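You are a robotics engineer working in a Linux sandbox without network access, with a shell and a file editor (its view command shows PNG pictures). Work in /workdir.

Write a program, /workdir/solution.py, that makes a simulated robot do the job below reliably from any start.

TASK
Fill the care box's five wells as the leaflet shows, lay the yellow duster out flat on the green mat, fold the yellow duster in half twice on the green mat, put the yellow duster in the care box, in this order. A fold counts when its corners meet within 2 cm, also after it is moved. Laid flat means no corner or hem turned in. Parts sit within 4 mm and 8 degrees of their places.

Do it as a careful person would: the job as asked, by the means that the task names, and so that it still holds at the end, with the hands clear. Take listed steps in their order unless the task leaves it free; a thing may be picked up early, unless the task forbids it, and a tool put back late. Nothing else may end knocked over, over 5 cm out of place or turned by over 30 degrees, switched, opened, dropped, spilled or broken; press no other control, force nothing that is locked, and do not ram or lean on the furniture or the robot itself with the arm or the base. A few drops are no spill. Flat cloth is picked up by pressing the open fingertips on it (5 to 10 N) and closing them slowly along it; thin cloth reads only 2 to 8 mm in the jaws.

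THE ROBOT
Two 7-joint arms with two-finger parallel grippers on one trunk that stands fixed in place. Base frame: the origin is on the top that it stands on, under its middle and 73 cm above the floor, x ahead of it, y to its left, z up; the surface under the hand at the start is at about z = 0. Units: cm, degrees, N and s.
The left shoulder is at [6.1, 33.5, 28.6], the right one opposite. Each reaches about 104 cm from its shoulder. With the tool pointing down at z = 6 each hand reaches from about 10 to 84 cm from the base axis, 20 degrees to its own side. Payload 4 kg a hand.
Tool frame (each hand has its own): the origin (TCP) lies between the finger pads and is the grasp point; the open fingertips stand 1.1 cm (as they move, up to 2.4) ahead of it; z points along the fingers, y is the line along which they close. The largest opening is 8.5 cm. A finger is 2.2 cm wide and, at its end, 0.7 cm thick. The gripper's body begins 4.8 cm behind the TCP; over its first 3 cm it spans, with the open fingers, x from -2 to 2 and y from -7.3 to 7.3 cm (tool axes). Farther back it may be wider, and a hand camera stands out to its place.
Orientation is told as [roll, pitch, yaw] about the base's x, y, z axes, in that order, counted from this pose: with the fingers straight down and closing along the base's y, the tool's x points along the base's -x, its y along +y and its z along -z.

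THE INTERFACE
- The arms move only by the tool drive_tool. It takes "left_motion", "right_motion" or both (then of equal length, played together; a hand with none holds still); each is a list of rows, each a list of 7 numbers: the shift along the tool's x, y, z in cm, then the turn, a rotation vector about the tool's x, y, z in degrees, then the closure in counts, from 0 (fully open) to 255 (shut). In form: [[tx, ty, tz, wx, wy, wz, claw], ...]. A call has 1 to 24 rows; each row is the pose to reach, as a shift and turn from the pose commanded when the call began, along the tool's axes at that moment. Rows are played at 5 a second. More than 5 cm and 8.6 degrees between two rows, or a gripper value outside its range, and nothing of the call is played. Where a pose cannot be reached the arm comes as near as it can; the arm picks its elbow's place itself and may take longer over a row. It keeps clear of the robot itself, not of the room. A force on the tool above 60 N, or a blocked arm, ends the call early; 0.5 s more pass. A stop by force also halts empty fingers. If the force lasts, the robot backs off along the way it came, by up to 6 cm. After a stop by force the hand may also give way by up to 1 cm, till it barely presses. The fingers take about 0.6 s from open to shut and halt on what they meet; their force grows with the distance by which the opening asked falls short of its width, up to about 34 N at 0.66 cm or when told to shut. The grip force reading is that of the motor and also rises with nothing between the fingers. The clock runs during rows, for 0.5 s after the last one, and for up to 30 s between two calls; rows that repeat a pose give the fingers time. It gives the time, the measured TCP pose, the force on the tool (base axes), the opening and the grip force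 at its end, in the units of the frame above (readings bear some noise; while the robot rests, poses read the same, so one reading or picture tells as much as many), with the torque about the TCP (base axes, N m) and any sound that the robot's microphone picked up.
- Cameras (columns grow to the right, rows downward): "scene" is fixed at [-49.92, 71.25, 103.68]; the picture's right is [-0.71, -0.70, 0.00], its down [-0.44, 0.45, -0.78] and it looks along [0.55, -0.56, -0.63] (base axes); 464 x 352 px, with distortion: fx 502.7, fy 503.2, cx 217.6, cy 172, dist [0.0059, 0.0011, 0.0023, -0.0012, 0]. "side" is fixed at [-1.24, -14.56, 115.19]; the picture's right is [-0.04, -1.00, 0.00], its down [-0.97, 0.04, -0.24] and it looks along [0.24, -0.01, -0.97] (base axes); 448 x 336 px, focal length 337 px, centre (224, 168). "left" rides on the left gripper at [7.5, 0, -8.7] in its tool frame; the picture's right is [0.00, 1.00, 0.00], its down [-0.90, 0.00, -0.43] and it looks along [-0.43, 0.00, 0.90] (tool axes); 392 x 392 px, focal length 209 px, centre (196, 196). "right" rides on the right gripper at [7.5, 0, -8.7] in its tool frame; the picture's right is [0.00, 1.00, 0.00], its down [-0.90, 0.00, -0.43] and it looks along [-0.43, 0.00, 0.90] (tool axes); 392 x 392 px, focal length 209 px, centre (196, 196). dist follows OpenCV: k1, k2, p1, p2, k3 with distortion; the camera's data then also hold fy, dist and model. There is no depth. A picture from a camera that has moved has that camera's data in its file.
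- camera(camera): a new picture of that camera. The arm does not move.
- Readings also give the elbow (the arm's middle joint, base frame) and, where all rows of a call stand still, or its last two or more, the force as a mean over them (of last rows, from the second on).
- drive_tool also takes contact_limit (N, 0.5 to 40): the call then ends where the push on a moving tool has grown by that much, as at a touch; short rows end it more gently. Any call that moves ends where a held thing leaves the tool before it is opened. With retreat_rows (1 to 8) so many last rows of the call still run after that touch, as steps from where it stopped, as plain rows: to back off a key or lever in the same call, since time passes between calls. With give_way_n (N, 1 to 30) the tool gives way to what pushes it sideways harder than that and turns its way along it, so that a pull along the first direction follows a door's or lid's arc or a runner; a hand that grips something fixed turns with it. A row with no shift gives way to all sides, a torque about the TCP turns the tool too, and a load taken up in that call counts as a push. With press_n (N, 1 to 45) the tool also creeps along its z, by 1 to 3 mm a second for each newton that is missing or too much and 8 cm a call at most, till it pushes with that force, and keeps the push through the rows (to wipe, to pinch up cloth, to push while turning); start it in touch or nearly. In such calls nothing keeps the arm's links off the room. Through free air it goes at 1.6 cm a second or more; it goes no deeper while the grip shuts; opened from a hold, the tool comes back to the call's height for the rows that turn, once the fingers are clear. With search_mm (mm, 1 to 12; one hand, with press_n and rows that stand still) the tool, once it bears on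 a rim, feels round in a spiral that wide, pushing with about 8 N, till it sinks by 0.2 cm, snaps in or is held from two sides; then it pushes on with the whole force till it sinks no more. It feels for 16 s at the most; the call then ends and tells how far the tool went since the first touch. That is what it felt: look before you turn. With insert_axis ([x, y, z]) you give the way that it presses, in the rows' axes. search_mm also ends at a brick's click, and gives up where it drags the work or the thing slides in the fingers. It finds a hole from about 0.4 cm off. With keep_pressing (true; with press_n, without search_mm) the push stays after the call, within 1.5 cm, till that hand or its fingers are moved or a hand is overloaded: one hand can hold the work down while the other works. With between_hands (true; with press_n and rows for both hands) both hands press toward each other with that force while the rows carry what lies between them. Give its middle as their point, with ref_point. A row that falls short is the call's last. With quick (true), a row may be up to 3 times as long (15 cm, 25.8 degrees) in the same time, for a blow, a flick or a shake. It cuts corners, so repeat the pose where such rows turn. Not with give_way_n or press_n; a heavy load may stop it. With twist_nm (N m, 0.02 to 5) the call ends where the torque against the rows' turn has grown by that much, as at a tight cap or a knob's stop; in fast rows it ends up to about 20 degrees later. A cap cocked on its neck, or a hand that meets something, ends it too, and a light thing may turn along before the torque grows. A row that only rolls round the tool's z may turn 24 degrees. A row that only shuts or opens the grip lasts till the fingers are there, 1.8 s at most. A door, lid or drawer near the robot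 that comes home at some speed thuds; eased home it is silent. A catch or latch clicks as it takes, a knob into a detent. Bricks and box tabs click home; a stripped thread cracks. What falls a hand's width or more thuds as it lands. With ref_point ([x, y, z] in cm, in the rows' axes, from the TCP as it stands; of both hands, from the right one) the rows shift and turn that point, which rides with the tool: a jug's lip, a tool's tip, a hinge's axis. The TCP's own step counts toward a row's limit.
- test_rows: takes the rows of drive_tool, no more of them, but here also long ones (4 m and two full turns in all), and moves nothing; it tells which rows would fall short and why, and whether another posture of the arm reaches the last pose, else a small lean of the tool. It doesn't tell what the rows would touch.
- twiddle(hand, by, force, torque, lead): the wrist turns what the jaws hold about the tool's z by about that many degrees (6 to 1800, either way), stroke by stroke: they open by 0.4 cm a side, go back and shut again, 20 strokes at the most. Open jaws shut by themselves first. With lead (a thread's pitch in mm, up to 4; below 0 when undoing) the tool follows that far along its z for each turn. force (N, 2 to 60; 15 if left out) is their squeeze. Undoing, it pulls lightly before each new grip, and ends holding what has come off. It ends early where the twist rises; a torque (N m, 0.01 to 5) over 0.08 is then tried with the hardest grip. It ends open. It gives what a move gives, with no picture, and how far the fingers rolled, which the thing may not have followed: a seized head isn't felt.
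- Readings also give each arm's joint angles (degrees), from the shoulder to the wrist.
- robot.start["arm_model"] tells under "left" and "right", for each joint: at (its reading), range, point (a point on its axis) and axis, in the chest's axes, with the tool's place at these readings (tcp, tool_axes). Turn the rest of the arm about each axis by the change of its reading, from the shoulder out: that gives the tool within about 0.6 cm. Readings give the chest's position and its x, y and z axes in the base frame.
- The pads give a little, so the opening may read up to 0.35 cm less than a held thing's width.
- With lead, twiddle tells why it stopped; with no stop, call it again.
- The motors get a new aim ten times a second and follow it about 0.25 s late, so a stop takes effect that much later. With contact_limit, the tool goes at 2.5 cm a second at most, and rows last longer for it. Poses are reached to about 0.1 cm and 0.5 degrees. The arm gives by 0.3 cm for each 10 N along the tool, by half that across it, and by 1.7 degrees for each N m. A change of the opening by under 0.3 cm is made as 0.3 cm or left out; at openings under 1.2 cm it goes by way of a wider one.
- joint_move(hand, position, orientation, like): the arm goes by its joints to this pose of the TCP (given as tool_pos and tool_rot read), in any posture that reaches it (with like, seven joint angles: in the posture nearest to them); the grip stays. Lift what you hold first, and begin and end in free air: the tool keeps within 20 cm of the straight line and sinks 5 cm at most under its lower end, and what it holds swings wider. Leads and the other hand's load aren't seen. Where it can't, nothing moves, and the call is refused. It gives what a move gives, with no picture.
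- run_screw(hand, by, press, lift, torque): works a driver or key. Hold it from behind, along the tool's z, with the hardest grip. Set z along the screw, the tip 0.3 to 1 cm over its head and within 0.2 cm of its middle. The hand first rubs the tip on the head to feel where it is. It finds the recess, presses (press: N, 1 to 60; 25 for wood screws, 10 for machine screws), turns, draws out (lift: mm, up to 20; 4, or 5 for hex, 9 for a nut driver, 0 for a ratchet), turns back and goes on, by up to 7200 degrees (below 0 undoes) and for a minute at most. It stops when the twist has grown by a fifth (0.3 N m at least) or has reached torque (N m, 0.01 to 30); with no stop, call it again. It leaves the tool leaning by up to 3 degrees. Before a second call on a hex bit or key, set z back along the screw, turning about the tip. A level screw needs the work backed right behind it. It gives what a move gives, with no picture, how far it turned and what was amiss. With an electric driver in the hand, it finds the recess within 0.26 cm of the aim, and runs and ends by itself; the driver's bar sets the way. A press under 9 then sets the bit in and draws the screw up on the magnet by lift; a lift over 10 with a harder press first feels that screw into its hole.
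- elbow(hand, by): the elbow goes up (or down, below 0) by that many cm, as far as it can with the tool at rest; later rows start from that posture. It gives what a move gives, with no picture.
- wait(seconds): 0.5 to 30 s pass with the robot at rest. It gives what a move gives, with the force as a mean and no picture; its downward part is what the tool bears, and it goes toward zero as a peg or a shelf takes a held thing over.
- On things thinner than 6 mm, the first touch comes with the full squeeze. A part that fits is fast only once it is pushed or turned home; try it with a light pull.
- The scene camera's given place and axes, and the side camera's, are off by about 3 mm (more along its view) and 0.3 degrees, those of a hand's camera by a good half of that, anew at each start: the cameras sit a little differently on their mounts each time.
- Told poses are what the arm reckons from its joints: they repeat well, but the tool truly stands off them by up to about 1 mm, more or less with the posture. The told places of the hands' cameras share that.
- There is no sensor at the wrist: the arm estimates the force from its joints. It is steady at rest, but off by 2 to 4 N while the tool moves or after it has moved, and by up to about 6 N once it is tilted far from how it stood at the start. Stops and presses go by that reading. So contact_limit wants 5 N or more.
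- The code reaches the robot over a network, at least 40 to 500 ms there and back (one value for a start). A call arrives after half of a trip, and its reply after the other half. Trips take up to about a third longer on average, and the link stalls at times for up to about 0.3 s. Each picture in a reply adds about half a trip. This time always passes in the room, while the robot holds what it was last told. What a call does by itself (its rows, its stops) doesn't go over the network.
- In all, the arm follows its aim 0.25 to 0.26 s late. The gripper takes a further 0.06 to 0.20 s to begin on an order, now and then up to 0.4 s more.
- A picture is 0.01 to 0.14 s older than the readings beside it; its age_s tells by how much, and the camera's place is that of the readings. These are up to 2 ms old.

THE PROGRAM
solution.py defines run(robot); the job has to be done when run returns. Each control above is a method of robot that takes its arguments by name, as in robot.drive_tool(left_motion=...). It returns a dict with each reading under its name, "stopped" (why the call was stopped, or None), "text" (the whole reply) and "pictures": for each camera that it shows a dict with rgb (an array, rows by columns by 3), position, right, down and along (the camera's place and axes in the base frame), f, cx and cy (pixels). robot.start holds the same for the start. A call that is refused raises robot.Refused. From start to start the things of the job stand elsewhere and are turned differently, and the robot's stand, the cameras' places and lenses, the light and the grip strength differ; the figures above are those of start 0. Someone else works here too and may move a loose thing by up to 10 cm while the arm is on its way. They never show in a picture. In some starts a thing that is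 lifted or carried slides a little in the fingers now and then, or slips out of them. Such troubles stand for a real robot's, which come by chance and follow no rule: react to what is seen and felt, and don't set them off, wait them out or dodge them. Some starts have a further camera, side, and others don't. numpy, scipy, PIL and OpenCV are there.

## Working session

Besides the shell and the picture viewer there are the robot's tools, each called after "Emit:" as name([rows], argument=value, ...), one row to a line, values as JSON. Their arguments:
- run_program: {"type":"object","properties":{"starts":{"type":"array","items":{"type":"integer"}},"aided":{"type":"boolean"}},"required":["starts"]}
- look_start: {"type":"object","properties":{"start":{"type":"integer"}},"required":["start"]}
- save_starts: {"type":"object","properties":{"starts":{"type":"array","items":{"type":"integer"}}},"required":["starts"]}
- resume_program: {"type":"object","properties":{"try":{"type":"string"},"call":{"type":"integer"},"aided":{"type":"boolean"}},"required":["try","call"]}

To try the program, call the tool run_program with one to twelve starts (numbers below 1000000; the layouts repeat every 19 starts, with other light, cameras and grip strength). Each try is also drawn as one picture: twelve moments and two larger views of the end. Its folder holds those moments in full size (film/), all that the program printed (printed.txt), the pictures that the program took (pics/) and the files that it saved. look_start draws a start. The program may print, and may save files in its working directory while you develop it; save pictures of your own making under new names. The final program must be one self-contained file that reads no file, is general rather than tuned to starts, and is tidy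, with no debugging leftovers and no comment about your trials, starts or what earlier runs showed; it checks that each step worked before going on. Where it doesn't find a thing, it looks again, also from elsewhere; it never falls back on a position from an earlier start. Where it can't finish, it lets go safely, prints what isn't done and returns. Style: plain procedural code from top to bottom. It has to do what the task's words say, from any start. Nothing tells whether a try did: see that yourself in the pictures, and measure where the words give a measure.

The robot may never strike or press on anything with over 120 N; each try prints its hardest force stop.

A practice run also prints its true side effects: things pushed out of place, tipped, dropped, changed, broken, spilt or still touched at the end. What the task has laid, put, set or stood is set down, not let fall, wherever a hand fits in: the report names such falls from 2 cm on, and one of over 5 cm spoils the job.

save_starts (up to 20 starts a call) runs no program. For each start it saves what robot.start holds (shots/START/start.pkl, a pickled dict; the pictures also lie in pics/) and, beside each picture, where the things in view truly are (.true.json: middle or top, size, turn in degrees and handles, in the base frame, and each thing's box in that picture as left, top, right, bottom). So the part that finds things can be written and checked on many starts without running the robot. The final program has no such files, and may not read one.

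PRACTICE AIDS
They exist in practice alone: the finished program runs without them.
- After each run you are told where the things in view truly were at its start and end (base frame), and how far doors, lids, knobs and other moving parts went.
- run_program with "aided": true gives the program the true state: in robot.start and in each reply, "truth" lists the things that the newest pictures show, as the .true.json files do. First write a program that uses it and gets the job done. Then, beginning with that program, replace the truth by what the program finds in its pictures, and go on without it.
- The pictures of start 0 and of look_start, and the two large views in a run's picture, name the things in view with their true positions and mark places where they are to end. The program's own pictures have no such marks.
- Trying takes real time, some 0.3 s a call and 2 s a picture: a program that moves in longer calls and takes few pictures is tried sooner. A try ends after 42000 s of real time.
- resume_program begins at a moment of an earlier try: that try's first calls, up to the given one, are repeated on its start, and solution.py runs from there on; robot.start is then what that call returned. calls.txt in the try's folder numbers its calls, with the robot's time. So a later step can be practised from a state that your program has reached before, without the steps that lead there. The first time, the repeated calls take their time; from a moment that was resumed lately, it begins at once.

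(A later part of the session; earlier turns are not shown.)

Emit:
run_program(starts=[135,136,137,138,139,140,141,142,143,144,145,146])

```text
start 135: the program ran to its end; ended at 714 s after 397 calls; force stops 0; side effects: none; picture: runs/068_start135/film.png
truly, at the start (base frame, cm): oak oil bottle middle [4.2, -15.2, 5.3], turned 3.0 degrees; beeswax jar middle [20.5, -6.7, 2.4], turned -96.0 degrees; green touch-up pot middle [11.3, 6.7, 2.8], turned -121.0 degrees; blue touch-up pot middle [10.2, -4.6, 2.8], turned 34.0 degrees; cork block middle [19.7, -15.2, 3.5], turned -5.0 degrees; yellow duster middle [36.1, 59.7, 1.5], its own corners [[44.3, 60.2, 0.1], [35.4, 55.1, 0.1], [23.4, 60.8, 0.1], [39.6, 67.0, -4.5]], 32% lying open; green mat top [39.5, 23.5, 0.2], turned -90.0 degrees; care box top [44.1, -13.5, 0.8], turned -90.0 degrees; care box middle [41.0, -13.5, 1.8], turned -90.0 degrees; care leaflet middle [65.4, -19.0, 13.3], turned -90.0 degrees
truly, at the end (base frame, cm): oak oil bottle middle [30.9, -4.2, 6.1], turned 33.0 degrees; beeswax jar middle [30.9, -9.5, 3.2], turned -141.0 degrees; green touch-up pot middle [30.8, -14.6, 3.6], turned -91.0 degrees; blue touch-up pot middle [30.9, -19.3, 3.6], turned 79.0 degrees; cork block middle [30.9, -23.2, 4.3], turned 90.0 degrees; yellow duster middle [42.5, 19.5, 0.8], its own corners [[33.5, 23.6, 0.3], [34.4, 24.1, 0.8], [34.3, 26.0, 0.3], [37.5, 29.0, 0.3]], 28% lying open; green mat top [39.5, 23.5, 0.2], turned -90.0 degrees; care box top [44.1, -13.5, 0.8], turned -90.0 degrees; care box middle [41.0, -13.5, 1.8], turned -90.0 degrees
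Not done: lay the duster out flat, fold it twice, put it in the box (the duster does not come to lie flat or does not stay folded).

start 136: the program ran to its end; ended at 553 s after 274 calls; force stops 0; side effects: none; picture: runs/068_start136/film.png
truly, at the start (base frame, cm): oak oil bottle middle [14.6, -27.8, 5.3], turned -8.0 degrees; beeswax jar middle [27.3, -42.5, 2.4], turned 67.0 degrees; green touch-up pot middle [13.8, 6.9, 2.8], turned -33.0 degrees; blue touch-up pot middle [17.2, -8.5, 2.8], turned 113.0 degrees; cork block middle [16.9, -20.5, 3.5], turned -62.0 degrees; yellow duster middle [32.2, 60.8, 1.7], its own corners [[40.6, 66.2, 0.1], [33.2, 57.7, 0.2], [18.6, 56.3, 0.1], [33.5, 67.2, -4.9]], 30% lying open; green mat top [39.5, 23.5, 0.2], turned -90.0 degrees; care box top [44.1, -13.5, 0.8], turned -90.0 degrees; care box middle [41.0, -13.5, 1.8], turned -90.0 degrees; care leaflet middle [65.4, -19.0, 13.3], turned -90.0 degrees
truly, at the end (base frame, cm): oak oil bottle middle [31.0, -4.5, 6.1], turned -129.0 degrees; beeswax jar middle [30.9, -9.5, 3.2], turned 144.0 degrees; green touch-up pot middle [30.9, -14.8, 3.6], turned 1.0 degrees; blue touch-up pot middle [30.9, -19.3, 3.6], turned 82.0 degrees; cork block middle [30.8, -23.3, 4.3], turned -90.0 degrees; yellow duster middle [44.3, -14.1, 1.3], its own corners [[36.8, -6.3, 1.1], [36.8, -6.8, 1.4], [36.6, -7.0, 1.1], [37.7, -6.3, 1.0]], 24% lying open; green mat top [39.5, 23.5, 0.2], turned -90.0 degrees; care box top [44.1, -13.5, 0.8], turned -90.0 degrees; care box middle [41.0, -13.6, 1.8], turned -90.0 degrees; care leaflet middle [65.4, -19.0, 13.3], turned -90.0 degrees

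start 137: the program ran to its end; ended at 510 s after 248 calls; force stops 0; side effects: none; picture: runs/068_start137/film.png
truly, at the start (base frame, cm): oak oil bottle middle [8.3, -6.4, 5.3], turned -131.0 degrees; beeswax jar middle [24.4, -23.1, 2.4], turned 80.0 degrees; green touch-up pot middle [20.0, 1.1, 2.8], turned -134.0 degrees; blue touch-up pot middle [14.3, -14.5, 2.8], turned -64.0 degrees; cork block middle [8.1, 13.3, 3.5], turned -71.0 degrees; yellow duster middle [31.8, 61.7, 1.8], its own corners [[38.9, 64.1, 0.1], [30.8, 62.0, 0.1], [19.2, 60.1, 0.1], [34.8, 71.3, 0.1]], 30% lying open; green mat top [39.5, 33.5, 0.2], turned -90.0 degrees; care box top [44.1, -3.5, 0.8], turned -90.0 degrees; care box middle [41.0, -3.5, 1.8], turned -90.0 degrees; care leaflet middle [65.4, -9.0, 13.3], turned -90.0 degrees
truly, at the end (base frame, cm): oak oil bottle middle [30.9, 5.6, 6.1], turned -161.0 degrees; beeswax jar middle [31.0, 0.6, 3.2], turned 95.0 degrees; green touch-up pot middle [30.8, -4.6, 3.6], turned -135.0 degrees; blue touch-up pot middle [30.8, -9.1, 3.6], turned 175.0 degrees; cork block middle [31.0, -13.3, 4.3], turned -89.0 degrees; yellow duster middle [44.3, -3.3, 1.2], its own corners [[37.7, 5.0, 1.6], [37.8, 5.3, 1.4], [37.5, 4.8, 1.0], [37.6, 4.5, 0.9]], 26% lying open; green mat top [39.5, 33.5, 0.2], turned -90.0 degrees; care box top [44.1, -3.5, 0.8], turned -90.0 degrees; care box middle [41.0, -3.5, 1.8], turned -90.0 degrees; care leaflet middle [65.4, -9.0, 13.3], turned -90.0 degrees

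start 138: the program ran to its end; ended at 507 s after 258 calls; force stops 0; side effects: none; picture: runs/068_start138/film.png
truly, at the start (base frame, cm): oak oil bottle middle [23.9, -24.1, 5.3], turned 55.0 degrees; beeswax jar middle [20.0, 6.2, 2.4], turned -49.0 degrees; green touch-up pot middle [22.3, -9.0, 2.8], turned 164.0 degrees; blue touch-up pot middle [11.6, -13.8, 2.8], turned 58.0 degrees; cork block middle [15.7, -24.3, 3.5], turned -144.0 degrees; yellow duster middle [37.6, 67.8, 1.8], its own corners [[46.4, 68.7, 0.1], [36.5, 67.8, 0.3], [23.8, 70.0, 0.1], [43.3, 73.4, 0.1]], 29% lying open; green mat top [39.5, 33.5, 0.2], turned -90.0 degrees; care box top [44.1, -3.5, 0.8], turned -90.0 degrees; care box middle [41.0, -3.5, 1.8], turned -90.0 degrees; care leaflet middle [65.4, -9.0, 13.3], turned -90.0 degrees
truly, at the end (base frame, cm): oak oil bottle middle [30.8, 5.6, 6.1], turned 101.0 degrees; beeswax jar middle [30.8, 0.4, 3.2], turned -4.0 degrees; green touch-up pot middle [30.8, -4.7, 3.6], turned -180.0 degrees; blue touch-up pot middle [30.8, -9.2, 3.6], turned -77.0 degrees; cork block middle [30.8, -13.3, 4.3], turned -90.0 degrees; yellow duster middle [43.9, -3.4, 1.2], its own corners [[36.3, 4.3, 1.7], [37.5, 4.5, 0.9], [36.1, 3.4, 0.9], [36.8, 4.3, 1.8]], 26% lying open; green mat top [39.5, 33.5, 0.2], turned -90.0 degrees; care box top [44.1, -3.5, 0.8], turned -90.0 degrees; care box middle [41.0, -3.5, 1.8], turned -90.0 degrees; care leaflet middle [65.4, -9.0, 13.3], turned -90.0 degrees

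start 139: the program ran to its end; ended at 655 s after 339 calls; force stops 0; side effects: none; picture: runs/068_start139/film.png
truly, at the start (base frame, cm): oak oil bottle middle [22.8, -27.4, 5.3], turned -136.0 degrees; beeswax jar middle [5.6, -11.6, 2.4], turned 79.0 degrees; green touch-up pot middle [1.1, -20.2, 2.8], turned 138.0 degrees; blue touch-up pot middle [39.3, -42.7, 2.8], turned 47.0 degrees; cork block middle [9.5, 2.5, 3.5], turned -35.0 degrees; yellow duster middle [27.6, 51.5, 1.4], its own corners [[35.0, 56.0, 0.1], [27.0, 50.6, 0.4], [15.2, 47.2, 0.1], [29.1, 56.9, -5.9]], 30% lying open; green mat top [39.5, 13.5, 0.2], turned -90.0 degrees; care box top [44.1, -23.5, 0.8], turned -90.0 degrees; care box middle [41.0, -23.5, 1.8], turned -90.0 degrees; care leaflet middle [65.4, -29.0, 13.3], turned -90.0 degrees
truly, at the end (base frame, cm): oak oil bottle middle [30.9, -14.4, 6.1], turned -75.0 degrees; beeswax jar middle [30.8, -19.5, 3.2], turned -116.0 degrees; green touch-up pot middle [31.0, -24.7, 3.6], turned 19.0 degrees; blue touch-up pot middle [30.8, -29.2, 3.6], turned 121.0 degrees; cork block middle [30.9, -33.4, 4.3], turned -91.0 degrees; yellow duster middle [42.4, 13.7, 0.5], its own corners [[56.6, -0.5, 0.3], [30.6, 0.9, 0.3], [27.3, 29.4, 0.3], [54.1, 28.6, 0.3]], 87% lying open; green mat top [39.5, 13.5, 0.2], turned -90.0 degrees; care box top [44.1, -23.5, 0.8], turned -90.0 degrees; care box middle [41.0, -23.5, 1.8], turned -90.0 degrees; care leaflet middle [65.4, -29.0, 13.3], turned -90.0 degrees
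Not done: lay the duster out flat, fold it twice, put it in the box (the duster does not come to lie flat or does not stay folded).

start 140: the program ran to its end; ended at 652 s after 324 calls; force stops 0; side effects: none; picture: runs/068_start140/film.png
truly, at the start (base frame, cm): oak oil bottle middle [13.2, -15.5, 5.3], turned -144.0 degrees; beeswax jar middle [20.5, -39.7, 2.4], turned -94.0 degrees; green touch-up pot middle [22.1, -25.7, 2.8], turned -173.0 degrees; blue touch-up pot middle [19.7, -11.7, 2.8], turned 8.0 degrees; cork block middle [36.1, -39.4, 3.5], turned -93.0 degrees; yellow duster middle [33.1, 50.7, 1.7], its own corners [[40.7, 51.5, 0.1], [32.2, 49.3, 1.0], [19.3, 51.5, 0.1], [38.0, 54.9, 1.2]], 27% lying open; green mat top [39.5, 13.5, 0.2], turned -90.0 degrees; care box top [44.1, -23.5, 0.8], turned -90.0 degrees; care leaflet middle [65.4, -29.0, 13.3], turned -90.0 degrees; care box middle [41.0, -23.5, 1.8], turned -90.0 degrees
truly, at the end (base frame, cm): oak oil bottle middle [30.9, -14.3, 6.1], turned -143.0 degrees; beeswax jar middle [31.1, -19.5, 3.2], turned -31.0 degrees; green touch-up pot middle [30.9, -24.7, 3.6], turned 111.0 degrees; blue touch-up pot middle [31.0, -29.1, 3.6], turned 8.0 degrees; cork block middle [31.0, -33.3, 4.3], turned -90.0 degrees; yellow duster middle [38.7, 15.4, 0.4], its own corners [[54.4, 30.7, 0.3], [53.8, -0.4, 0.7], [23.6, 0.5, 0.5], [23.8, 29.8, 1.1]], 96% lying open; green mat top [39.5, 13.5, 0.2], turned -90.0 degrees; care box top [44.1, -23.5, 0.8], turned -90.0 degrees; care box middle [41.0, -23.5, 1.8], turned -90.0 degrees
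Not done: lay the duster out flat, fold it twice, put it in the box (the duster does not come to lie flat or does not stay folded).

start 141: the program ran to its end; ended at 508 s after 254 calls; force stops 0; side effects: none; picture: runs/068_start141/film.png
truly, at the start (base frame, cm): oak oil bottle middle [6.7, -11.4, 5.3], turned -142.0 degrees; beeswax jar middle [21.1, -8.2, 2.4], turned 174.0 degrees; green touch-up pot middle [37.5, -34.0, 2.8], turned 168.0 degrees; blue touch-up pot middle [7.4, -18.3, 2.8], turned 38.0 degrees; cork block middle [9.6, 3.9, 3.5], turned -55.0 degrees; yellow duster middle [31.6, 59.4, 1.8], its own corners [[38.8, 63.4, 0.1], [32.6, 56.1, 0.1], [20.1, 58.3, 0.1], [35.5, 66.8, -3.7]], 30% lying open; green mat top [39.5, 23.5, 0.2], turned -90.0 degrees; care box top [44.1, -13.5, 0.8], turned -90.0 degrees; care leaflet middle [65.4, -19.0, 13.3], turned -90.0 degrees; care box middle [41.0, -13.5, 1.8], turned -90.0 degrees
truly, at the end (base frame, cm): oak oil bottle middle [30.9, -4.3, 6.1], turned -113.0 degrees; beeswax jar middle [31.0, -9.5, 3.2], turned 128.0 degrees; green touch-up pot middle [30.9, -14.8, 3.6], turned -132.0 degrees; blue touch-up pot middle [30.8, -19.1, 3.6], turned -81.0 degrees; cork block middle [31.0, -23.2, 4.3], turned -90.0 degrees; yellow duster middle [43.8, -13.4, 1.2], its own corners [[36.3, -5.7, 1.4], [37.0, -5.5, 1.2], [36.2, -6.6, 0.9], [36.7, -5.6, 1.6]], 26% lying open; green mat top [39.5, 23.5, 0.2], turned -90.0 degrees; care box top [44.1, -13.5, 0.8], turned -90.0 degrees; care box middle [41.0, -13.5, 1.8], turned -90.0 degrees; care leaflet middle [65.4, -19.0, 13.3], turned -90.0 degrees

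start 142: the program ran to its end; ended at 656 s after 349 calls; force stops 0; side effects: none; picture: runs/068_start142/film.png
truly, at the start (base frame, cm): oak oil bottle middle [6.3, -22.3, 5.3], turned -80.0 degrees; beeswax jar middle [11.0, -4.2, 2.4], turned -41.0 degrees; green touch-up pot middle [10.7, 20.4, 2.8], turned -115.0 degrees; blue touch-up pot middle [14.9, -25.3, 2.8], turned 19.0 degrees; cork block middle [10.5, 5.3, 3.5], turned -165.0 degrees; yellow duster middle [27.6, 65.2, 1.4], its own corners [[35.3, 69.5, 0.1], [26.4, 64.6, 0.1], [16.4, 64.1, 0.1], [29.7, 72.5, -4.5]], 32% lying open; green mat top [34.5, 28.5, 0.2], turned -90.0 degrees; care box top [39.1, -8.5, 0.8], turned -90.0 degrees; care box middle [36.0, -8.5, 1.8], turned -90.0 degrees; care leaflet middle [60.4, -14.0, 13.3], turned -90.0 degrees
truly, at the end (base frame, cm): oak oil bottle middle [26.0, 0.6, 6.1], turned 145.0 degrees; beeswax jar middle [26.0, -4.4, 3.2], turned 4.0 degrees; green touch-up pot middle [26.0, -9.8, 3.6], turned 80.0 degrees; blue touch-up pot middle [26.0, -14.3, 3.6], turned -131.0 degrees; cork block middle [25.9, -18.3, 4.3], turned -90.0 degrees; yellow duster middle [33.2, 27.8, 0.6], its own corners [[18.3, 13.0, 1.0], [19.7, 42.9, 0.3], [49.3, 42.9, 0.5], [44.4, 14.8, 0.3]], 89% lying open; green mat top [34.5, 28.5, 0.2], turned -90.0 degrees; care box top [39.1, -8.5, 0.8], turned -90.0 degrees; care box middle [36.0, -8.5, 1.8], turned -90.0 degrees; care leaflet middle [60.4, -14.0, 13.3], turned -90.0 degrees
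Not done: lay the duster out flat, fold it twice, put it in the box (the duster does not come to lie flat or does not stay folded).

start 143: the program ran to its end; ended at 441 s after 230 calls; force stops 0; side effects: none; picture: runs/068_start143/film.png
truly, at the start (base frame, cm): oak oil bottle middle [21.7, -25.6, 5.3], turned 153.0 degrees; beeswax jar middle [1.4, 11.4, 2.4], turned 41.0 degrees; green touch-up pot middle [10.1, 10.2, 2.8], turned 60.0 degrees; blue touch-up pot middle [6.2, -9.4, 2.8], turned -155.0 degrees; cork block middle [17.7, 5.9, 3.5], turned 155.0 degrees; yellow duster middle [37.9, 67.2, 1.8], its own corners [[43.8, 71.5, 0.1], [37.8, 66.5, 0.3], [25.7, 63.7, 0.1], [36.2, 77.9, -0.3]], 31% lying open; green mat top [39.5, 33.5, 0.2], turned -90.0 degrees; care box top [44.1, -3.5, 0.8], turned -90.0 degrees; care box middle [41.0, -3.5, 1.8], turned -90.0 degrees; care leaflet middle [65.4, -9.0, 13.3], turned -90.0 degrees
truly, at the end (base frame, cm): oak oil bottle middle [30.8, 5.6, 6.1], turned -162.0 degrees; beeswax jar middle [30.9, 0.6, 3.2], turned 3.0 degrees; green touch-up pot middle [30.8, -4.6, 3.6], turned 71.0 degrees; blue touch-up pot middle [30.9, -9.2, 3.6], turned -110.0 degrees; cork block middle [31.0, -13.3, 4.3], turned 90.0 degrees; yellow duster middle [44.0, -3.4, 1.2], its own corners [[36.6, 4.3, 1.2], [37.8, 5.3, 1.3], [37.9, 5.3, 0.9], [37.3, 4.0, 0.9]], 27% lying open; green mat top [39.5, 33.5, 0.2], turned -90.0 degrees; care box top [44.1, -3.5, 0.8], turned -90.0 degrees; care box middle [41.0, -3.5, 1.8], turned -90.0 degrees; care leaflet middle [65.4, -9.0, 13.3], turned -90.0 degrees

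start 144: the program ran to its end; ended at 655 s after 316 calls; force stops 0; side effects: none; picture: runs/068_start144/film.png
truly, at the start (base frame, cm): oak oil bottle middle [16.0, -5.3, 5.3], turned 88.0 degrees; beeswax jar middle [9.0, -7.3, 2.4], turned 81.0 degrees; green touch-up pot middle [15.5, -23.0, 2.8], turned 50.0 degrees; blue touch-up pot middle [4.2, 10.0, 2.8], turned -114.0 degrees; cork block middle [7.8, -17.2, 3.5], turned 1.0 degrees; yellow duster middle [21.0, 59.2, 1.7], its own corners [[29.1, 60.4, 0.1], [20.1, 58.9, 0.1], [8.2, 60.8, 0.1], [24.6, 69.7, 0.1]], 31% lying open; green mat top [34.5, 28.5, 0.2], turned -90.0 degrees; care box top [39.1, -8.5, 0.8], turned -90.0 degrees; care box middle [36.0, -8.5, 1.8], turned -90.0 degrees; care leaflet middle [60.4, -14.0, 13.3], turned -90.0 degrees
truly, at the end (base frame, cm): oak oil bottle middle [25.9, 0.7, 6.1], turned 73.0 degrees; beeswax jar middle [25.9, -4.6, 3.2], turned 94.0 degrees; green touch-up pot middle [25.9, -9.8, 3.6], turned -54.0 degrees; blue touch-up pot middle [25.9, -14.3, 3.6], turned -162.0 degrees; cork block middle [25.9, -18.3, 4.3], turned 90.0 degrees; yellow duster middle [48.3, 28.1, 0.9], its own corners [[56.6, 23.9, 0.1], [46.8, 27.2, 0.4], [52.6, 46.2, 0.3], [33.1, 34.5, 1.9]], 44% lying open; green mat top [34.5, 28.5, 0.2], turned -90.0 degrees; care box top [39.1, -8.5, 0.8], turned -90.0 degrees; care box middle [36.0, -8.5, 1.8], turned -90.0 degrees; care leaflet middle [60.4, -14.0, 13.3], turned -90.0 degrees
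Not done: lay the duster out flat, fold it twice, put it in the box (the duster does not come to lie flat or does not stay folded).

start 145: the program ran to its end; ended at 1040 s after 807 calls; force stops 0; side effects: none; picture: runs/068_start145/film.png
truly, at the start (base frame, cm): oak oil bottle middle [14.4, -23.6, 5.3], turned 76.0 degrees; beeswax jar middle [20.8, -3.0, 2.4], turned 146.0 degrees; green touch-up pot middle [7.4, 13.9, 2.8], turned -128.0 degrees; blue touch-up pot middle [7.0, -7.4, 2.8], turned -159.0 degrees; cork block middle [14.4, -11.4, 3.5], turned -142.0 degrees; yellow duster middle [37.2, 61.8, 1.8], its own corners [[45.1, 65.4, 0.1], [36.6, 61.1, 0.1], [23.2, 60.0, 0.1], [39.8, 70.2, 0.1]], 29% lying open; green mat top [39.5, 33.5, 0.2], turned -90.0 degrees; care box top [44.1, -3.5, 0.8], turned -90.0 degrees; care box middle [41.0, -3.5, 1.8], turned -90.0 degrees; care leaflet middle [65.4, -9.0, 13.3], turned -90.0 degrees
truly, at the end (base frame, cm): oak oil bottle middle [31.4, 9.0, 6.1], turned -63.0 degrees; beeswax jar middle [31.1, 3.6, 3.2], turned 95.0 degrees; green touch-up pot middle [30.8, -2.1, 4.3], turned -167.0 degrees; blue touch-up pot middle [33.2, 22.1, 1.9], turned -137.0 degrees; cork block middle [14.4, -11.4, 3.5], turned -142.0 degrees; yellow duster middle [37.2, 61.8, 1.8], its own corners [[45.1, 65.4, 0.1], [36.6, 61.1, 0.1], [23.2, 60.0, 0.1], [39.8, 70.2, 0.1]], 29% lying open; green mat top [39.5, 33.5, 0.2], turned -90.0 degrees; care box top [44.0, -1.2, 0.8], turned -94.0 degrees; care box middle [40.9, -1.0, 1.8], turned -94.0 degrees; red supply plug middle [28.1, -63.7, 0.6], turned -82.0 degrees; red supply plug middle [32.3, -63.7, 0.6], turned -102.0 degrees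; red supply lead middle [30.2, -54.4, 0.3]; red supply plug middle [23.6, -51.2, 0.6], turned -102.0 degrees; red supply plug middle [19.4, -51.2, 0.6], turned -82.0 degrees; red supply lead middle [21.5, -41.9, 0.3]
Not done: fill the wells, lay the duster out flat, fold it twice, put it in the box (the blue pot does not go into its well).

start 146: the program ran to its end; ended at 444 s after 265 calls; force stops 0; side effects: none; picture: runs/068_start146/film.png
truly, at the start (base frame, cm): oak oil bottle middle [35.3, -44.0, 5.3], turned -168.0 degrees; beeswax jar middle [4.9, -15.7, 2.4], turned -130.0 degrees; green touch-up pot middle [17.3, -11.8, 2.8], turned 87.0 degrees; blue touch-up pot middle [0.1, -23.7, 2.8], turned 130.0 degrees; cork block middle [17.7, -23.7, 3.5], turned 18.0 degrees; yellow duster middle [29.3, 51.0, 1.7], its own corners [[36.3, 57.5, 0.1], [29.7, 48.1, 0.1], [17.6, 46.9, 0.1], [28.9, 61.1, 0.1]], 31% lying open; green mat top [34.5, 18.5, 0.2], turned -90.0 degrees; care box top [39.1, -18.5, 0.8], turned -90.0 degrees; care leaflet middle [60.4, -24.0, 13.3], turned -90.0 degrees; care box middle [36.0, -18.5, 1.8], turned -90.0 degrees
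truly, at the end (base frame, cm): oak oil bottle middle [29.0, 7.4, 2.0], turned 105.0 degrees; beeswax jar middle [24.8, -14.4, 3.2], turned -166.0 degrees; green touch-up pot middle [17.3, -11.8, 2.8], turned 87.0 degrees; blue touch-up pot middle [0.1, -23.7, 2.8], turned 130.0 degrees; cork block middle [17.7, -23.7, 3.5], turned 18.0 degrees; yellow duster middle [29.3, 51.0, 1.7], its own corners [[36.3, 57.5, 0.1], [29.7, 48.1, 0.1], [17.6, 46.9, 0.1], [28.9, 61.1, 0.1]], 31% lying open; green mat top [34.5, 18.5, 0.2], turned -90.0 degrees; care box top [38.0, -17.8, 0.8], turned -88.0 degrees; red supply lead middle [16.5, -56.9, 0.3]; red supply plug middle [18.6, -66.2, 0.6], turned -102.0 degrees; red supply lead middle [25.3, -69.4, 0.3]; red supply plug middle [14.4, -66.2, 0.6], turned -82.0 degrees; care box middle [34.9, -17.9, 1.8], turned -88.0 degrees; red supply plug middle [27.3, -78.7, 0.6], turned -102.0 degrees
Not done: fill the wells, lay the duster out flat, fold it twice, put it in the box (the bottle is nowhere to be seen).
```

```bash
cd /workdir; cat s/parts.py
```

```text
# ---------------------------------------------------------------- planning a part's move

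def body(name, middle, axes):
    return middle + SKINS[name, 0.8][0] @ axes.T


def obstacles(but=None):
    """Points on what a hand must keep off: the robot's feet and mast, the box, the leaflet and the other parts."""
    points = [ring(ORIGIN, 4.8, z) for z in (2, 5)] + [frame([-2.5, 0], 0, 17.5, 5, z) for z in (8, 11)]
    points += [ring([-0.3 * z, 0], 2.5, 10 + z, 8) for z in range(0, 50, 3)]
    points += [ring(s, 6.0, z, 24) for s in SHOULDER.values() for z in range(2, 36, 2)]
    centre, yaw = S['box']
    points += [frame(centre, yaw, BOX_LENGTH - d, BOX_WIDTH - d, BOX_RIM, 0.5) for d in (0, 2 * BOX_WALL)]
    points += [frame(centre + WELL_ROW * way(yaw), yaw, INSERT_WIDTH, BOX_WIDTH - 2, WELL_TOP)]
    points += [body(name, pose[:3], part_axes(pose)[0])[::2] for name, pose in S['parts'].items() if name != but]
    return np.vstack(points + [leaflet()])


def leaflet():
    return in_box([[15 + 0.35 * z, y, z] for y in range(-26, 17, 3) for z in range(3, 28, 3)])


def in_box(points):
    centre, yaw = S['box']
    return centre + np.asarray(points, float) @ turn(UP, yaw).T


def well_mouth(index):
    return in_box([WELL_ROW, (*WELLS, SLOT)[index][0], WELL_TOP])


def clearance(p, R, gap, points):
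    """Least distance from the points and the table to the fingers, the gripper, its camera and the wrist."""
    q = (points[np.linalg.norm(points - p + 12 * R[:, 2], axis=1) < 24] - p) @ R
    q[:, 1] = np.abs(q[:, 1])
    tip = np.interp(gap, [4, 8.5], [TIP, 1.1])
    boxes = np.array([[-1.1, gap / 2, tip - 3.8, 1.1, gap / 2 + 0.75, tip],
                      [-1.4, gap / 2, -4.8, 1.4, gap / 2 + 2.6, tip - 3.4],
                      [-2, 0, -9, 2, 7.3, -4.8], [-4.2, 0, -WRIST, 4.2, 4.6, -7.8], [0, 0, -14, 10.5, 3, -7.2]])
    outside = np.maximum(boxes[:, None, :3] - q, q - boxes[:, None, 3:])
    apart = np.linalg.norm(np.maximum(outside, 0), axis=2) + np.minimum(outside.max(axis=2), 0)
    above_table = p[2] + np.minimum(boxes[2:, :3] * R[2], boxes[2:, 3:] * R[2]).sum(axis=1).min() - 0.6
    return float(np.min(apart - [[0], [0.2], [0.5], [1], [1]], initial=min(5, above_table)))


def hand_cost(hand, p, R, gap, points, need):
    """What speaks against going straight down to a pose; infinite if the hand cannot."""
    reach = min(slack(hand, p + z * UP, R) for z in (0, 12))
    room = min(clearance(p + z * UP, R, gap, points) for z in (0, 3, 9)) if reach >= 0 else -1
    if room < need:
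        return np.inf
    wrist = p - WRIST * R[:, 2]
    crossing = max(0, 32 - dist(wrist, SHOULDER[other(hand)]))
    return 4 * max(0, 3 - reach) + 15 * max(0, need + 1 - room) + 0.04 * abs(posture(hand, p, R)[0][6]) + 2 * crossing


def stands(name, pose):
    up = part_axes(pose)[0, 2, 2]
    return (abs(up) if name == 'cork' else up) > 0.97


def grips(name, pose, tilt):
    """Tool poses that grip a part as it stands or lies, each with the width that the jaws span."""
    size, A = PARTS[name]['size'], part_axes(pose)[0]
    on_end = abs(A[2, 2]) > 0.97
    if name == 'cork':
        lines = [(heading(A[:, k]) + s, size[k]) for k in (0, 1) for s in (90, -90) if abs(A[2, k]) < 0.5]
    else:
        lines = [(pose[3] + a, size[0]) for a in range(0, 360, 15 if on_end else 180)]
    if abs(A[2, 2]) < 0.2 and size[2] < 7.5:
        lines += [(pose[3] + a, size[2]) for a in (90, -90)]
    below = 1.15 * np.cos(np.radians(tilt)) + 1.1 * abs(np.sin(np.radians(tilt)))
    found = []
    for yaw, width in lines:
        if on_end:
            pad = pose[:3] + (PARTS[name]['bare'] + below - size[2] / 2) * UP
        else:
            pad = pose[:3] + 0.5 * A[:, 2] * (name != 'cork' and abs(way(yaw) @ A[:, 2]) > 0.1)
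            pad[2] = max(pad[2] - 0.2, floor_under(pad[None])[0] + 0.35 + below)
        found.append((pad - (TIP - 1.15) * downward(yaw, tilt)[:, 2], downward(yaw, tilt), width))
    return found


def staging_spot():
    return at(S['mat'][0], MAT_TOP) - turn(UP, S['mat'][1]) @ [6, 11, 0]


def raising_costs(name, points):
    """For a part that lies on the mat with its top toward each heading: what speaks against gripping it to stand it up."""
    p = staging_spot() + 2.8 * UP
    costs = np.array([min(hand_cost(hand, p, downward(a + 180, 50), 6, points, 0.3) for hand in HANDS)
                      for a in range(0, 360, 15)])
    costs = np.minimum(costs, np.roll(costs, 12)) if name == 'cork' else costs
    return np.maximum(costs, np.maximum(np.roll(costs, 1), np.roll(costs, -1)) / 2)


def best_put(hand, name, hold, goal, points, raising=None):
    """The cheapest (cost, pose) in which a hand sets a held part down: in a well, or standing or lying on the mat."""
    offset, relative, width = hold
    upright = np.degrees(np.arctan2(relative[0, 2], -relative[2, 2]))
    upright = wrap(2 * upright) / 2 if name == 'cork' else upright
    if abs(relative[1, 2]) > 0.5:
        tilts = (0,) if goal == 'lie' else ()
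    else:
        tilts = (wrap(upright + 90), wrap(upright - 90)) if goal == 'lie' else (upright,)
    foot = at(well_mouth(goal), BOX_WALL) if isinstance(goal, int) else staging_spot()
    best = (np.inf, None)
    for tilt in (t for t in tilts if abs(t) < 61):
        for yaw in range(0, 360, 15):
            R = downward(S['box'][1] + yaw, tilt)
            A = R @ relative
            askance = abs(A[:, 0] @ way(S['box'][1] + 90)) * (name == 'cork')
            if isinstance(goal, int) and askance > 0.1:
                continue
            cost = 0.5 * abs(tilt) + 0.3 * max(0, -tilt)
            cost += raising[round(heading(A[:, 2]) / 15) % 24] if goal == 'lie' else 6 * askance
            p = foot + half_height(name, A[None])[0] * UP - R @ offset
            if cost < best[0]:
                best = min(best, (cost + hand_cost(hand, p, R, width + 0.9, points, 0.1), (p, R)), key=lambda b: b[0])
    return best


def plan_moves(name, index, spare, need):
    """Ways to bring a part into its well, or a step nearer to that by way of the mat; the best first."""
    pose, points = S['parts'][name], obstacles(name)
    A, upright = part_axes(pose)[0], stands(name, pose)
    goals = {index: 0, 'stand': 30} if upright else {'stand': 0, 'lie': 60}
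    raising = None if upright else raising_costs(name, points)
    plans = []
    for tilt in (0, 10, -10, 20, -20, 30, -30, 40, -40, 50, -50, 60):
        if upright and len(plans) > 5 and 0.7 * abs(tilt) > sorted(plan['cost'] for plan in plans)[2]:
            break
        for hand in HANDS:
            takes = [(hand_cost(hand, p, R, min(width + spare, 8.5), points, need), p, R, width)
                     for p, R, width in grips(name, pose, tilt)]
            for cost, p, R, width in sorted(takes, key=lambda take: take[0])[:2 if len(takes) > 6 else 6]:
                hold = ((pose[:3] - p) @ R, R.T @ A, width)
                for goal, detour in goals.items() if cost < np.inf else ():
                    more, put = best_put(hand, name, hold, goal, points, raising)
                    if more < np.inf:
                        plans.append(dict(cost=cost + more + detour + 0.2 * abs(tilt), hand=hand, tilt=tilt, goal=goal,
                                          take=(p, R), put=put, hold=hold, gap=min(width + spare, 8.5)))
                    if more < 20 and cost < 20:
                        break
    return sorted(plans, key=lambda plan: plan['cost'])


def carry_way(name, plan, lead):
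    """Waypoints for the loaded hand, as low as is clear of everything; lead is the arm's way to the part."""
    hand, (offset, relative, width) = plan['hand'], plan['hold']
    points = obstacles(name)
    tree, load = spatial.cKDTree(points), body(name, offset, relative)[::3]
    choices = sorted(((rise, bow) for rise in np.arange(2.5, 15, 1.25) for bow in (0, 6, -6, 12, -12, 20, -20)),
                     key=lambda c: c[0] + 0.2 * abs(c[1]))
    refusals = 0
    for rise, bow in choices:
        z = max(plan['take'][0][2], plan['put'][0][2]) + rise
        ends = raised(plan['take'], z), raised(plan['put'], z)
        for p, R in route(hand, *ends, bow, 24)[::-1]:
            carried = p + load @ R.T
            if (carried[:, 2].min() < 1.5 or tree.query(carried, distance_upper_bound=1.3)[0].min() < 1.3
                    or slack(hand, p, R) < -1 or clearance(p, R, width, points) < 0.8):
                break
        else:
            path = [ends[0]] + route(hand, *ends, bow)
            if reachable({hand: lead + path + [plan['put']]}):
                return path
            refusals += 1
            if refusals == 4:
                break
    return None


def hover(hand, pose):
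    """Goes by the joints to a place well above a pose. Returns whether the arm did."""
    return any(repose(hand, raised(pose, z)) for z in (26, 22, 18))


def choose_move(name, index):
    """The best plan for a part that the arm can follow, with the other hand parked. Where it has no way, it goes by its joints."""
    for by_joints, spare, need in ((False, 2.2, 0.3), (True, 2.2, 0.3), (False, 1.0, -0.4), (True, 1.0, -0.4)):
        failures = {hand: 0 for hand in HANDS}
        for plan in plan_moves(name, index, spare, need):
            hand = plan['hand']
            if failures[hand] < 4:
                park(other(hand))
                if by_joints:
                    move({hand: [raised(S['aim'][hand], 26)]})
                    lead = hover(hand, plan['take']) and reachable({hand: [plan['take']]}) and [plan['take']]
                else:
                    lead = free_way(hand, plan['take'])
                plan['way'] = lead and carry_way(name, plan, lead)
                log('PLAN', name, hand, plan['goal'], 'cost %.0f tilt %d w %.1f' % (plan['cost'], plan['tilt'], plan['hold'][2]), plan['take'][0], round(lean_and_yaw(plan['take'][1])[1]), round(lean_and_yaw(plan['put'][1])[1]), by_joints, bool(lead), plan['way'] and plan['way'][4][0])  #D
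                if plan['way'] or lead and by_joints:
                    return plan
                failures[hand] += 1
    return None


# ---------------------------------------------------------------- looking round

def view(hand, eye, yaw=0):
    """A picture from a hand's camera at about eye, or None if the arm does not get there."""
    pose = eye_pose(hand, eye, yaw)
    if pose is None:
        return None
    if dist(S['aim'][other(hand)][0], pose[0]) < 36:
        park(other(hand))
    return picture(hand, 'view') if travel(hand, pose) else None


def views_of(place, height):
    """Pictures of a place from several sides, one at a time."""
    for side, yaw in ((0, 0), (12, 30), (-12, -30), (0, -70), (0, 70)):
        eye = np.array([max(place[0] + 8, 24), place[1] + side, height])
        for hand in sorted(HANDS, key=lambda h: abs(dist(eye, SHOULDER[h]) - 45)):
            pic = view(hand, eye, yaw)
            if pic:
                yield pic
                break


def search_part(name, place):
    """Looks for a part round a place, then all over the table, and notes where it and the loose ones near it are."""
    box = S['box'][0]
    for centre, height in ((place, 32), (box - [22, 0, 0], 44), (box - [22, -30, 0], 44), (box - [8, 24, 0], 44)):
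        pics = []
        for pic in views_of(centre, height):
            pics.append(pic)
            pose = find_part(name, pics) if len(pics) > 1 else None
            if pose is not None:
                S['parts'][name] = pose
                told(name)  #D
                for near in set(S['parts']) - S['seated'] - {name}:
                    pose = find_part(near, pics, S['parts'][near], 9, 0.45)
                    S['parts'][near] = S['parts'][near] if pose is None else pose
                return
            if len(pics) == 3:
                break
    raise Failed(f'the {name} is nowhere to be seen')


def first_look():
    """Finds the mat and the box. Returns the pictures."""
    pics = []
    for x, shift in ((36, 0), (30, 14), (42, -14)):
        move({h: [(np.array([x, measured(h)[0][1] + shift, 40.0]), S['aim'][h][1])] for h in HANDS}, hold=1)
        pics += [picture(hand, 'first') for hand in HANDS]
        S['mat'], S['box'] = find_mat(pics), find_box(pics)
        if S['mat'] and S['box']:
            return pics
    raise Failed('the mat or the box is nowhere to be seen')


def read_leaflet():
    """The well for each part, in the order of work. The sizes tell all but the two pots, whose order the leaflet shows."""
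    for eye in ([0, -18, 30], [-2, -10, 30], [2, -20, 27]):
        R = downward(S['box'][1] + 180, -15)
        move({'right': [(in_box(eye) - R @ EYE, R)]}, hold=1)
        pic = picture('right', 'leaflet')
        sheet = cover(pic, in_box([[15 + 0.35 * z, y, z] for y in (-25, 0) for z in (1, 25)])) & (pic['open'] > 0)
        tone = pic['tone']
        paper = np.median(tone[sheet & (tone[..., 1] >= np.percentile(tone[sheet][:, 1], 70))], axis=0)
        red, blue = ((tone - paper) @ np.float32(tint) for tint in ([1, -1, 0], [0, -1, 1]))
        spots = [blur(sheet * shade, 3) for shade in (-red - np.abs(blue), np.minimum(blue, -2 * red))]
        (_, green, _, at_green), (_, slate, _, at_blue) = (cv2.minMaxLoc(spot) for spot in spots)
        apart = np.subtract(at_green, at_blue)
        log('leaflet', green, slate, at_green, at_blue)  #D
        if min(green, slate) > 0.04 and 2 * abs(apart[1]) < abs(apart[0]) < 60:
            pots = ('green pot', 'blue pot')[::1 if apart[0] * (pic['right'] @ way(S['box'][1] + 90)) > 0 else -1]
            return {'jar': 1, 'bottle': 0, pots[0]: 2, pots[1]: 3, 'cork': 4}
    raise Failed('the leaflet cannot be read')


def survey(pics):
    """Brings both arms to their working posture and finds the parts."""
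    move({'right': [(at(S['aim']['right'][0] - [10, 0, 0], 38), downward(180))]})
    for hand, y in (('right', -25), ('left', 15)):
        pose = eye_pose(hand, np.array([31, y, 46]), 0)
        if not repose(hand, pose):
            park(other(hand))
            repose(hand, pose)
        pics.append(picture(hand, 'survey'))
    poses = {name: find_part(name, pics) for name in PARTS}
    S['parts'] = {name: pose for name, pose in poses.items() if pose is not None}
    for name in S['parts']: told(name)  #D
    for name in set(PARTS) - set(S['parts']):
        search_part(name, in_box([-22, -8, 0]))


# ---------------------------------------------------------------- filling the wells

def take_part(name, plan):
    """Checks from close by that the part is where planned, and grips it. Returns whether the hand holds it."""
    hand, (p, R), width = plan['hand'], plan['take'], plan['hold'][2]
    was = S['parts'][name]
    above = raised(plan['take'], was[2] + half_height(name, part_axes(was))[0] + 5)
    travel(hand, above)
    stay([hand], [0])
    pic = picture(hand, 'over_' + name[:3])
    pose = find_part(name, [pic], was, 13, 0.4)
    if pose is None or abs(wrap(pose[4] - was[4])) > 35:
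        log('NOT THERE', name, was, pose)  #D
        search_part(name, was)
        pose = S['parts'][name]
        if dist(pose, was) > 0.9 or abs(wrap(pose[4] - was[4])) > 35:
            return False
        park(other(hand))
        travel(hand, above)
    elif was[4] % 90:
        pose = climb(lambda guesses: rate(name, [pic], guesses)[0], was, [0.4, 0.4, 0, 5, 0, 0], 3)[0]
    S['parts'][name] = pose
    told(name)  #D
    p, R, spanned = min(grips(name, pose, plan['tilt']), key=lambda grip: np.linalg.norm(grip[1] - R))
    if dist(pose, was) > 0.9 or spanned != width or np.linalg.norm(R - plan['take'][1]) > 0.35:
        log('MOVED', name, was, pose)  #D
        return False
    plan['take'], plan['hold'] = (p, R), ((pose[:3] - p) @ R, R.T @ part_axes(pose)[0], width)
    settle(hand, (at(p, S['aim'][hand][0][2]), R, claw(plan['gap'])))
    if move({hand: [(p, R)]}, step=0.5, contact_limit=10):
        stay([hand], [claw(width + 0.8), SHUT, SHUT])
        show(hand, 'gripped')  #D
        if abs(reading(hand, 'finger_gap') - width) < 0.5:
            return True
    let_go(hand, plan['gap'])
    return False


def let_go(hand, gap):
    stay([hand], [claw(gap)] * 6, [0, 0, 1.5, 4, 7, 10])


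def holds_part(hand, width):
    return reading(hand, 'finger_gap') > width - 0.7


def set_down(hand, pose, width):
    p, R = pose
    move({hand: [(p + 1.5 * UP, R)]}, step=2.5, hold=1)
    move({hand: [(p - 0.8 * UP, R)]}, step=0.25, contact_limit=6)
    show(hand, 'staged')  #D
    let_go(hand, width + 1.6)


def set_on_mat(name, plan):
    (p, R), (offset, relative, width) = plan['put'], plan['hold']
    set_down(plan['hand'], plan['put'], width)
    A = R @ relative
    tilt = 90 * round(np.degrees(np.arccos(np.clip(A[2, 2], -1, 1))) / 90)
    if tilt == 90:
        angles = [heading(A[:, 2]), 90, 90 * (name == 'cork' and abs(A[2, 1]) > 0.7)]
    else:
        angles = [heading(A[:, 0]) * (name == 'cork'), 0, 0]
    S['parts'][name] = resting(name, np.array([[*(p + R @ offset), *angles]]))[0]


def refit_box(pic, hidden=False):
    """Notes the box's place from a close picture. Returns its pose (x, y, yaw, rise), or None if it is not there."""
    for name in S['seated']:
        pose = S['parts'][name]
        hidden = hidden | cover(pic, body(name, pose[:3], 1.1 * part_axes(pose)[0]))
    box, contrast = fit_box(pic, [*S['box'][0][:2], S['box'][1]], 0.5, hidden)
    log('box', box, 'contrast %.2f' % contrast, (true('care box') or {}).get('centre'))  #D
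    if contrast < 0.35:
        return None
    S['box'] = at(box, 0), float(box[2])
    return box


def seat(name, index):
    return np.array([*at(well_mouth(index), BOX_WALL + PARTS[name]['size'][2] / 2), S['box'][1], 0, 0])


def aim_at_well(name, plan):
    """The pose that sets the held part's foot in its well's mouth, from one picture of both; None if the box has gone."""
    hand, (offset, relative, width) = plan['hand'], plan['hold']
    p, R = measured(hand)
    pic = picture(hand, 'held_' + name[:3])
    box = refit_box(pic, cover(pic, p + body(name, offset, 1.15 * relative) @ R.T))
    if box is None:
        return None
    middle, A = fit_held(name, pic, p + R @ offset + box[3] * UP, R @ relative, R)
    axis = A[:, 2] * np.sign(A[2, 2])
    foot = (middle - axis * PARTS[name]['size'][2] / 2 - p) @ R
    log('held', S['guess'])  #D
    if axis[2] < np.cos(np.radians(2.5)):
        R = turn(np.cross(axis, UP), np.degrees(np.arccos(axis[2]))) @ R
    if name == 'cork':
        R = turn(UP, wrap(2 * (box[2] - heading(A[:, 0]))) / 2) @ R
    return well_mouth(plan['goal']) + box[3] * UP - R @ foot, R


def insert(name, plan):
    """Lowers a held part into its well, feeling round for the mouth if it meets the rim. Returns whether it is in."""
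    hand, (p, R), width = plan['hand'], plan['put'], plan['hold'][2]
    depth = WELL_TOP - BOX_WALL
    probes = 0.15 * np.array([i * way(0) + j * way(60) for i in range(-4, 5) for j in range(-2, 3)])
    probes = probes[np.argsort(np.linalg.norm(probes * [1, 1.6, 0], axis=1))]
    for height, tries in ((4, 9), (2.5, 9), (5, 23)):
        settle(hand, (p + (depth + height) * UP, R))
        target = holds_part(hand, width) and aim_at_well(name, plan)
        if not target:
            return False
        mouth, R = target
        p = mouth - depth * UP
        for probe in probes[:tries] @ turn(UP, lean_and_yaw(R)[1]).T:
            settle(hand, (mouth + probe + 0.8 * UP, R), step=1.5)
            t = true(NAMES[name]); log('probe', probe, t and np.array(t['centre']) - true('care box')['centre'] - [WELL_ROW, (*WELLS, SLOT)[plan['goal']][0], 0])  #D
            move({hand: [(p + probe - 0.5 * UP, R)]}, step=0.25, contact_limit=6)
            sunk = mouth[2] - measured(hand)[0][2]
            log('sunk %.2f' % sunk, reading(hand, 'wrist_force'))  #D
            if not holds_part(hand, width):
                return False
            if sunk > 1.2:
                return True
            stay([hand], [SHUT], [0.6])
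    return False


def move_part(name, index):
    """One grip's worth of bringing a part to its well."""
    plan = choose_move(name, index)
    if plan is None:
        search_part(name, S['parts'][name])
        plan = choose_move(name, index)
    if plan is None:
        raise Failed(f'no hand can take the {name} where it is')
    hand, width = plan['hand'], plan['hold'][2]
    if not take_part(name, plan):
        return
    if plan['way']:
        move({hand: [raised(S['aim'][hand], plan['way'][0][0][2])] + plan['way'][1:]}, step=2.5)
    else:
        move({hand: [raised(S['aim'][hand], 26)]}, step=2.5)
        if not hover(hand, plan['put']):
            return set_down(hand, plan['take'], width)
    if holds_part(hand, width) and plan['goal'] == index and insert(name, plan):
        let_go(hand, width + 0.9)
        S['parts'][name] = seat(name, index)
        S['seated'].add(name)
    elif not holds_part(hand, width):
        log('LOST', name)  #D
        place = measured(hand)[0]
        let_go(hand, 8.5)
        search_part(name, place)
    elif plan['goal'] == index:
        put_back(name, plan)
    else:
        set_on_mat(name, plan)


def put_back(name, plan):
    """Stands a part that would not go in on the mat, and finds the box anew."""
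    hand = plan['hand']
    plan['take'], plan['put'] = S['aim'][hand], best_put(hand, name, plan['hold'], 'stand', obstacles(name))[1]
    move({hand: [raised(plan['take'], 20)] + route(hand, raised(plan['take'], 20), raised(plan['put'], 20))}, step=2.5)
    set_on_mat(name, plan)
    for pic in views_of(S['box'][0] - [8, 0, 0], 44):
        box = find_box([pic])
        if box:
            S['box'] = box
            return
    raise Failed('the box is nowhere to be seen')


def unseated(wells):
    """The parts that no picture shows standing in their wells."""
    doubtful = set(wells)
    for count, pic in enumerate(views_of(in_box([WELL_ROW + 4, 0, 0]), 32)):
        refit_box(pic)
        for name in list(doubtful):
            gain, seen = rate(name, [pic], seat(name, wells[name]) + np.outer([0, 2.2], np.eye(6)[2]))
            log('seat', name, gain, seen)  #D
            if gain[0] > max(2 + 0.2 * seen[0], 0.9 * gain[1]):
                doubtful.remove(name)
        if not doubtful or count == 2:
            break
    return doubtful


def fill_wells():
    pics = first_look()
    wells = read_leaflet()
    survey(pics)
    for _ in range(2):
        for name, index in wells.items():
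            for _ in range(12):
                if name not in S['seated']:
                    move_part(name, index)
            if name not in S['seated']:
                raise Failed(f'the {name} does not go into its well')
        S['seated'] -= unseated(wells)
        if len(S['seated']) == len(wells):
            return
        for name in set(wells) - S['seated']:
            search_part(name, S['parts'][name])
    raise Failed('a part does not stay in its well')
```

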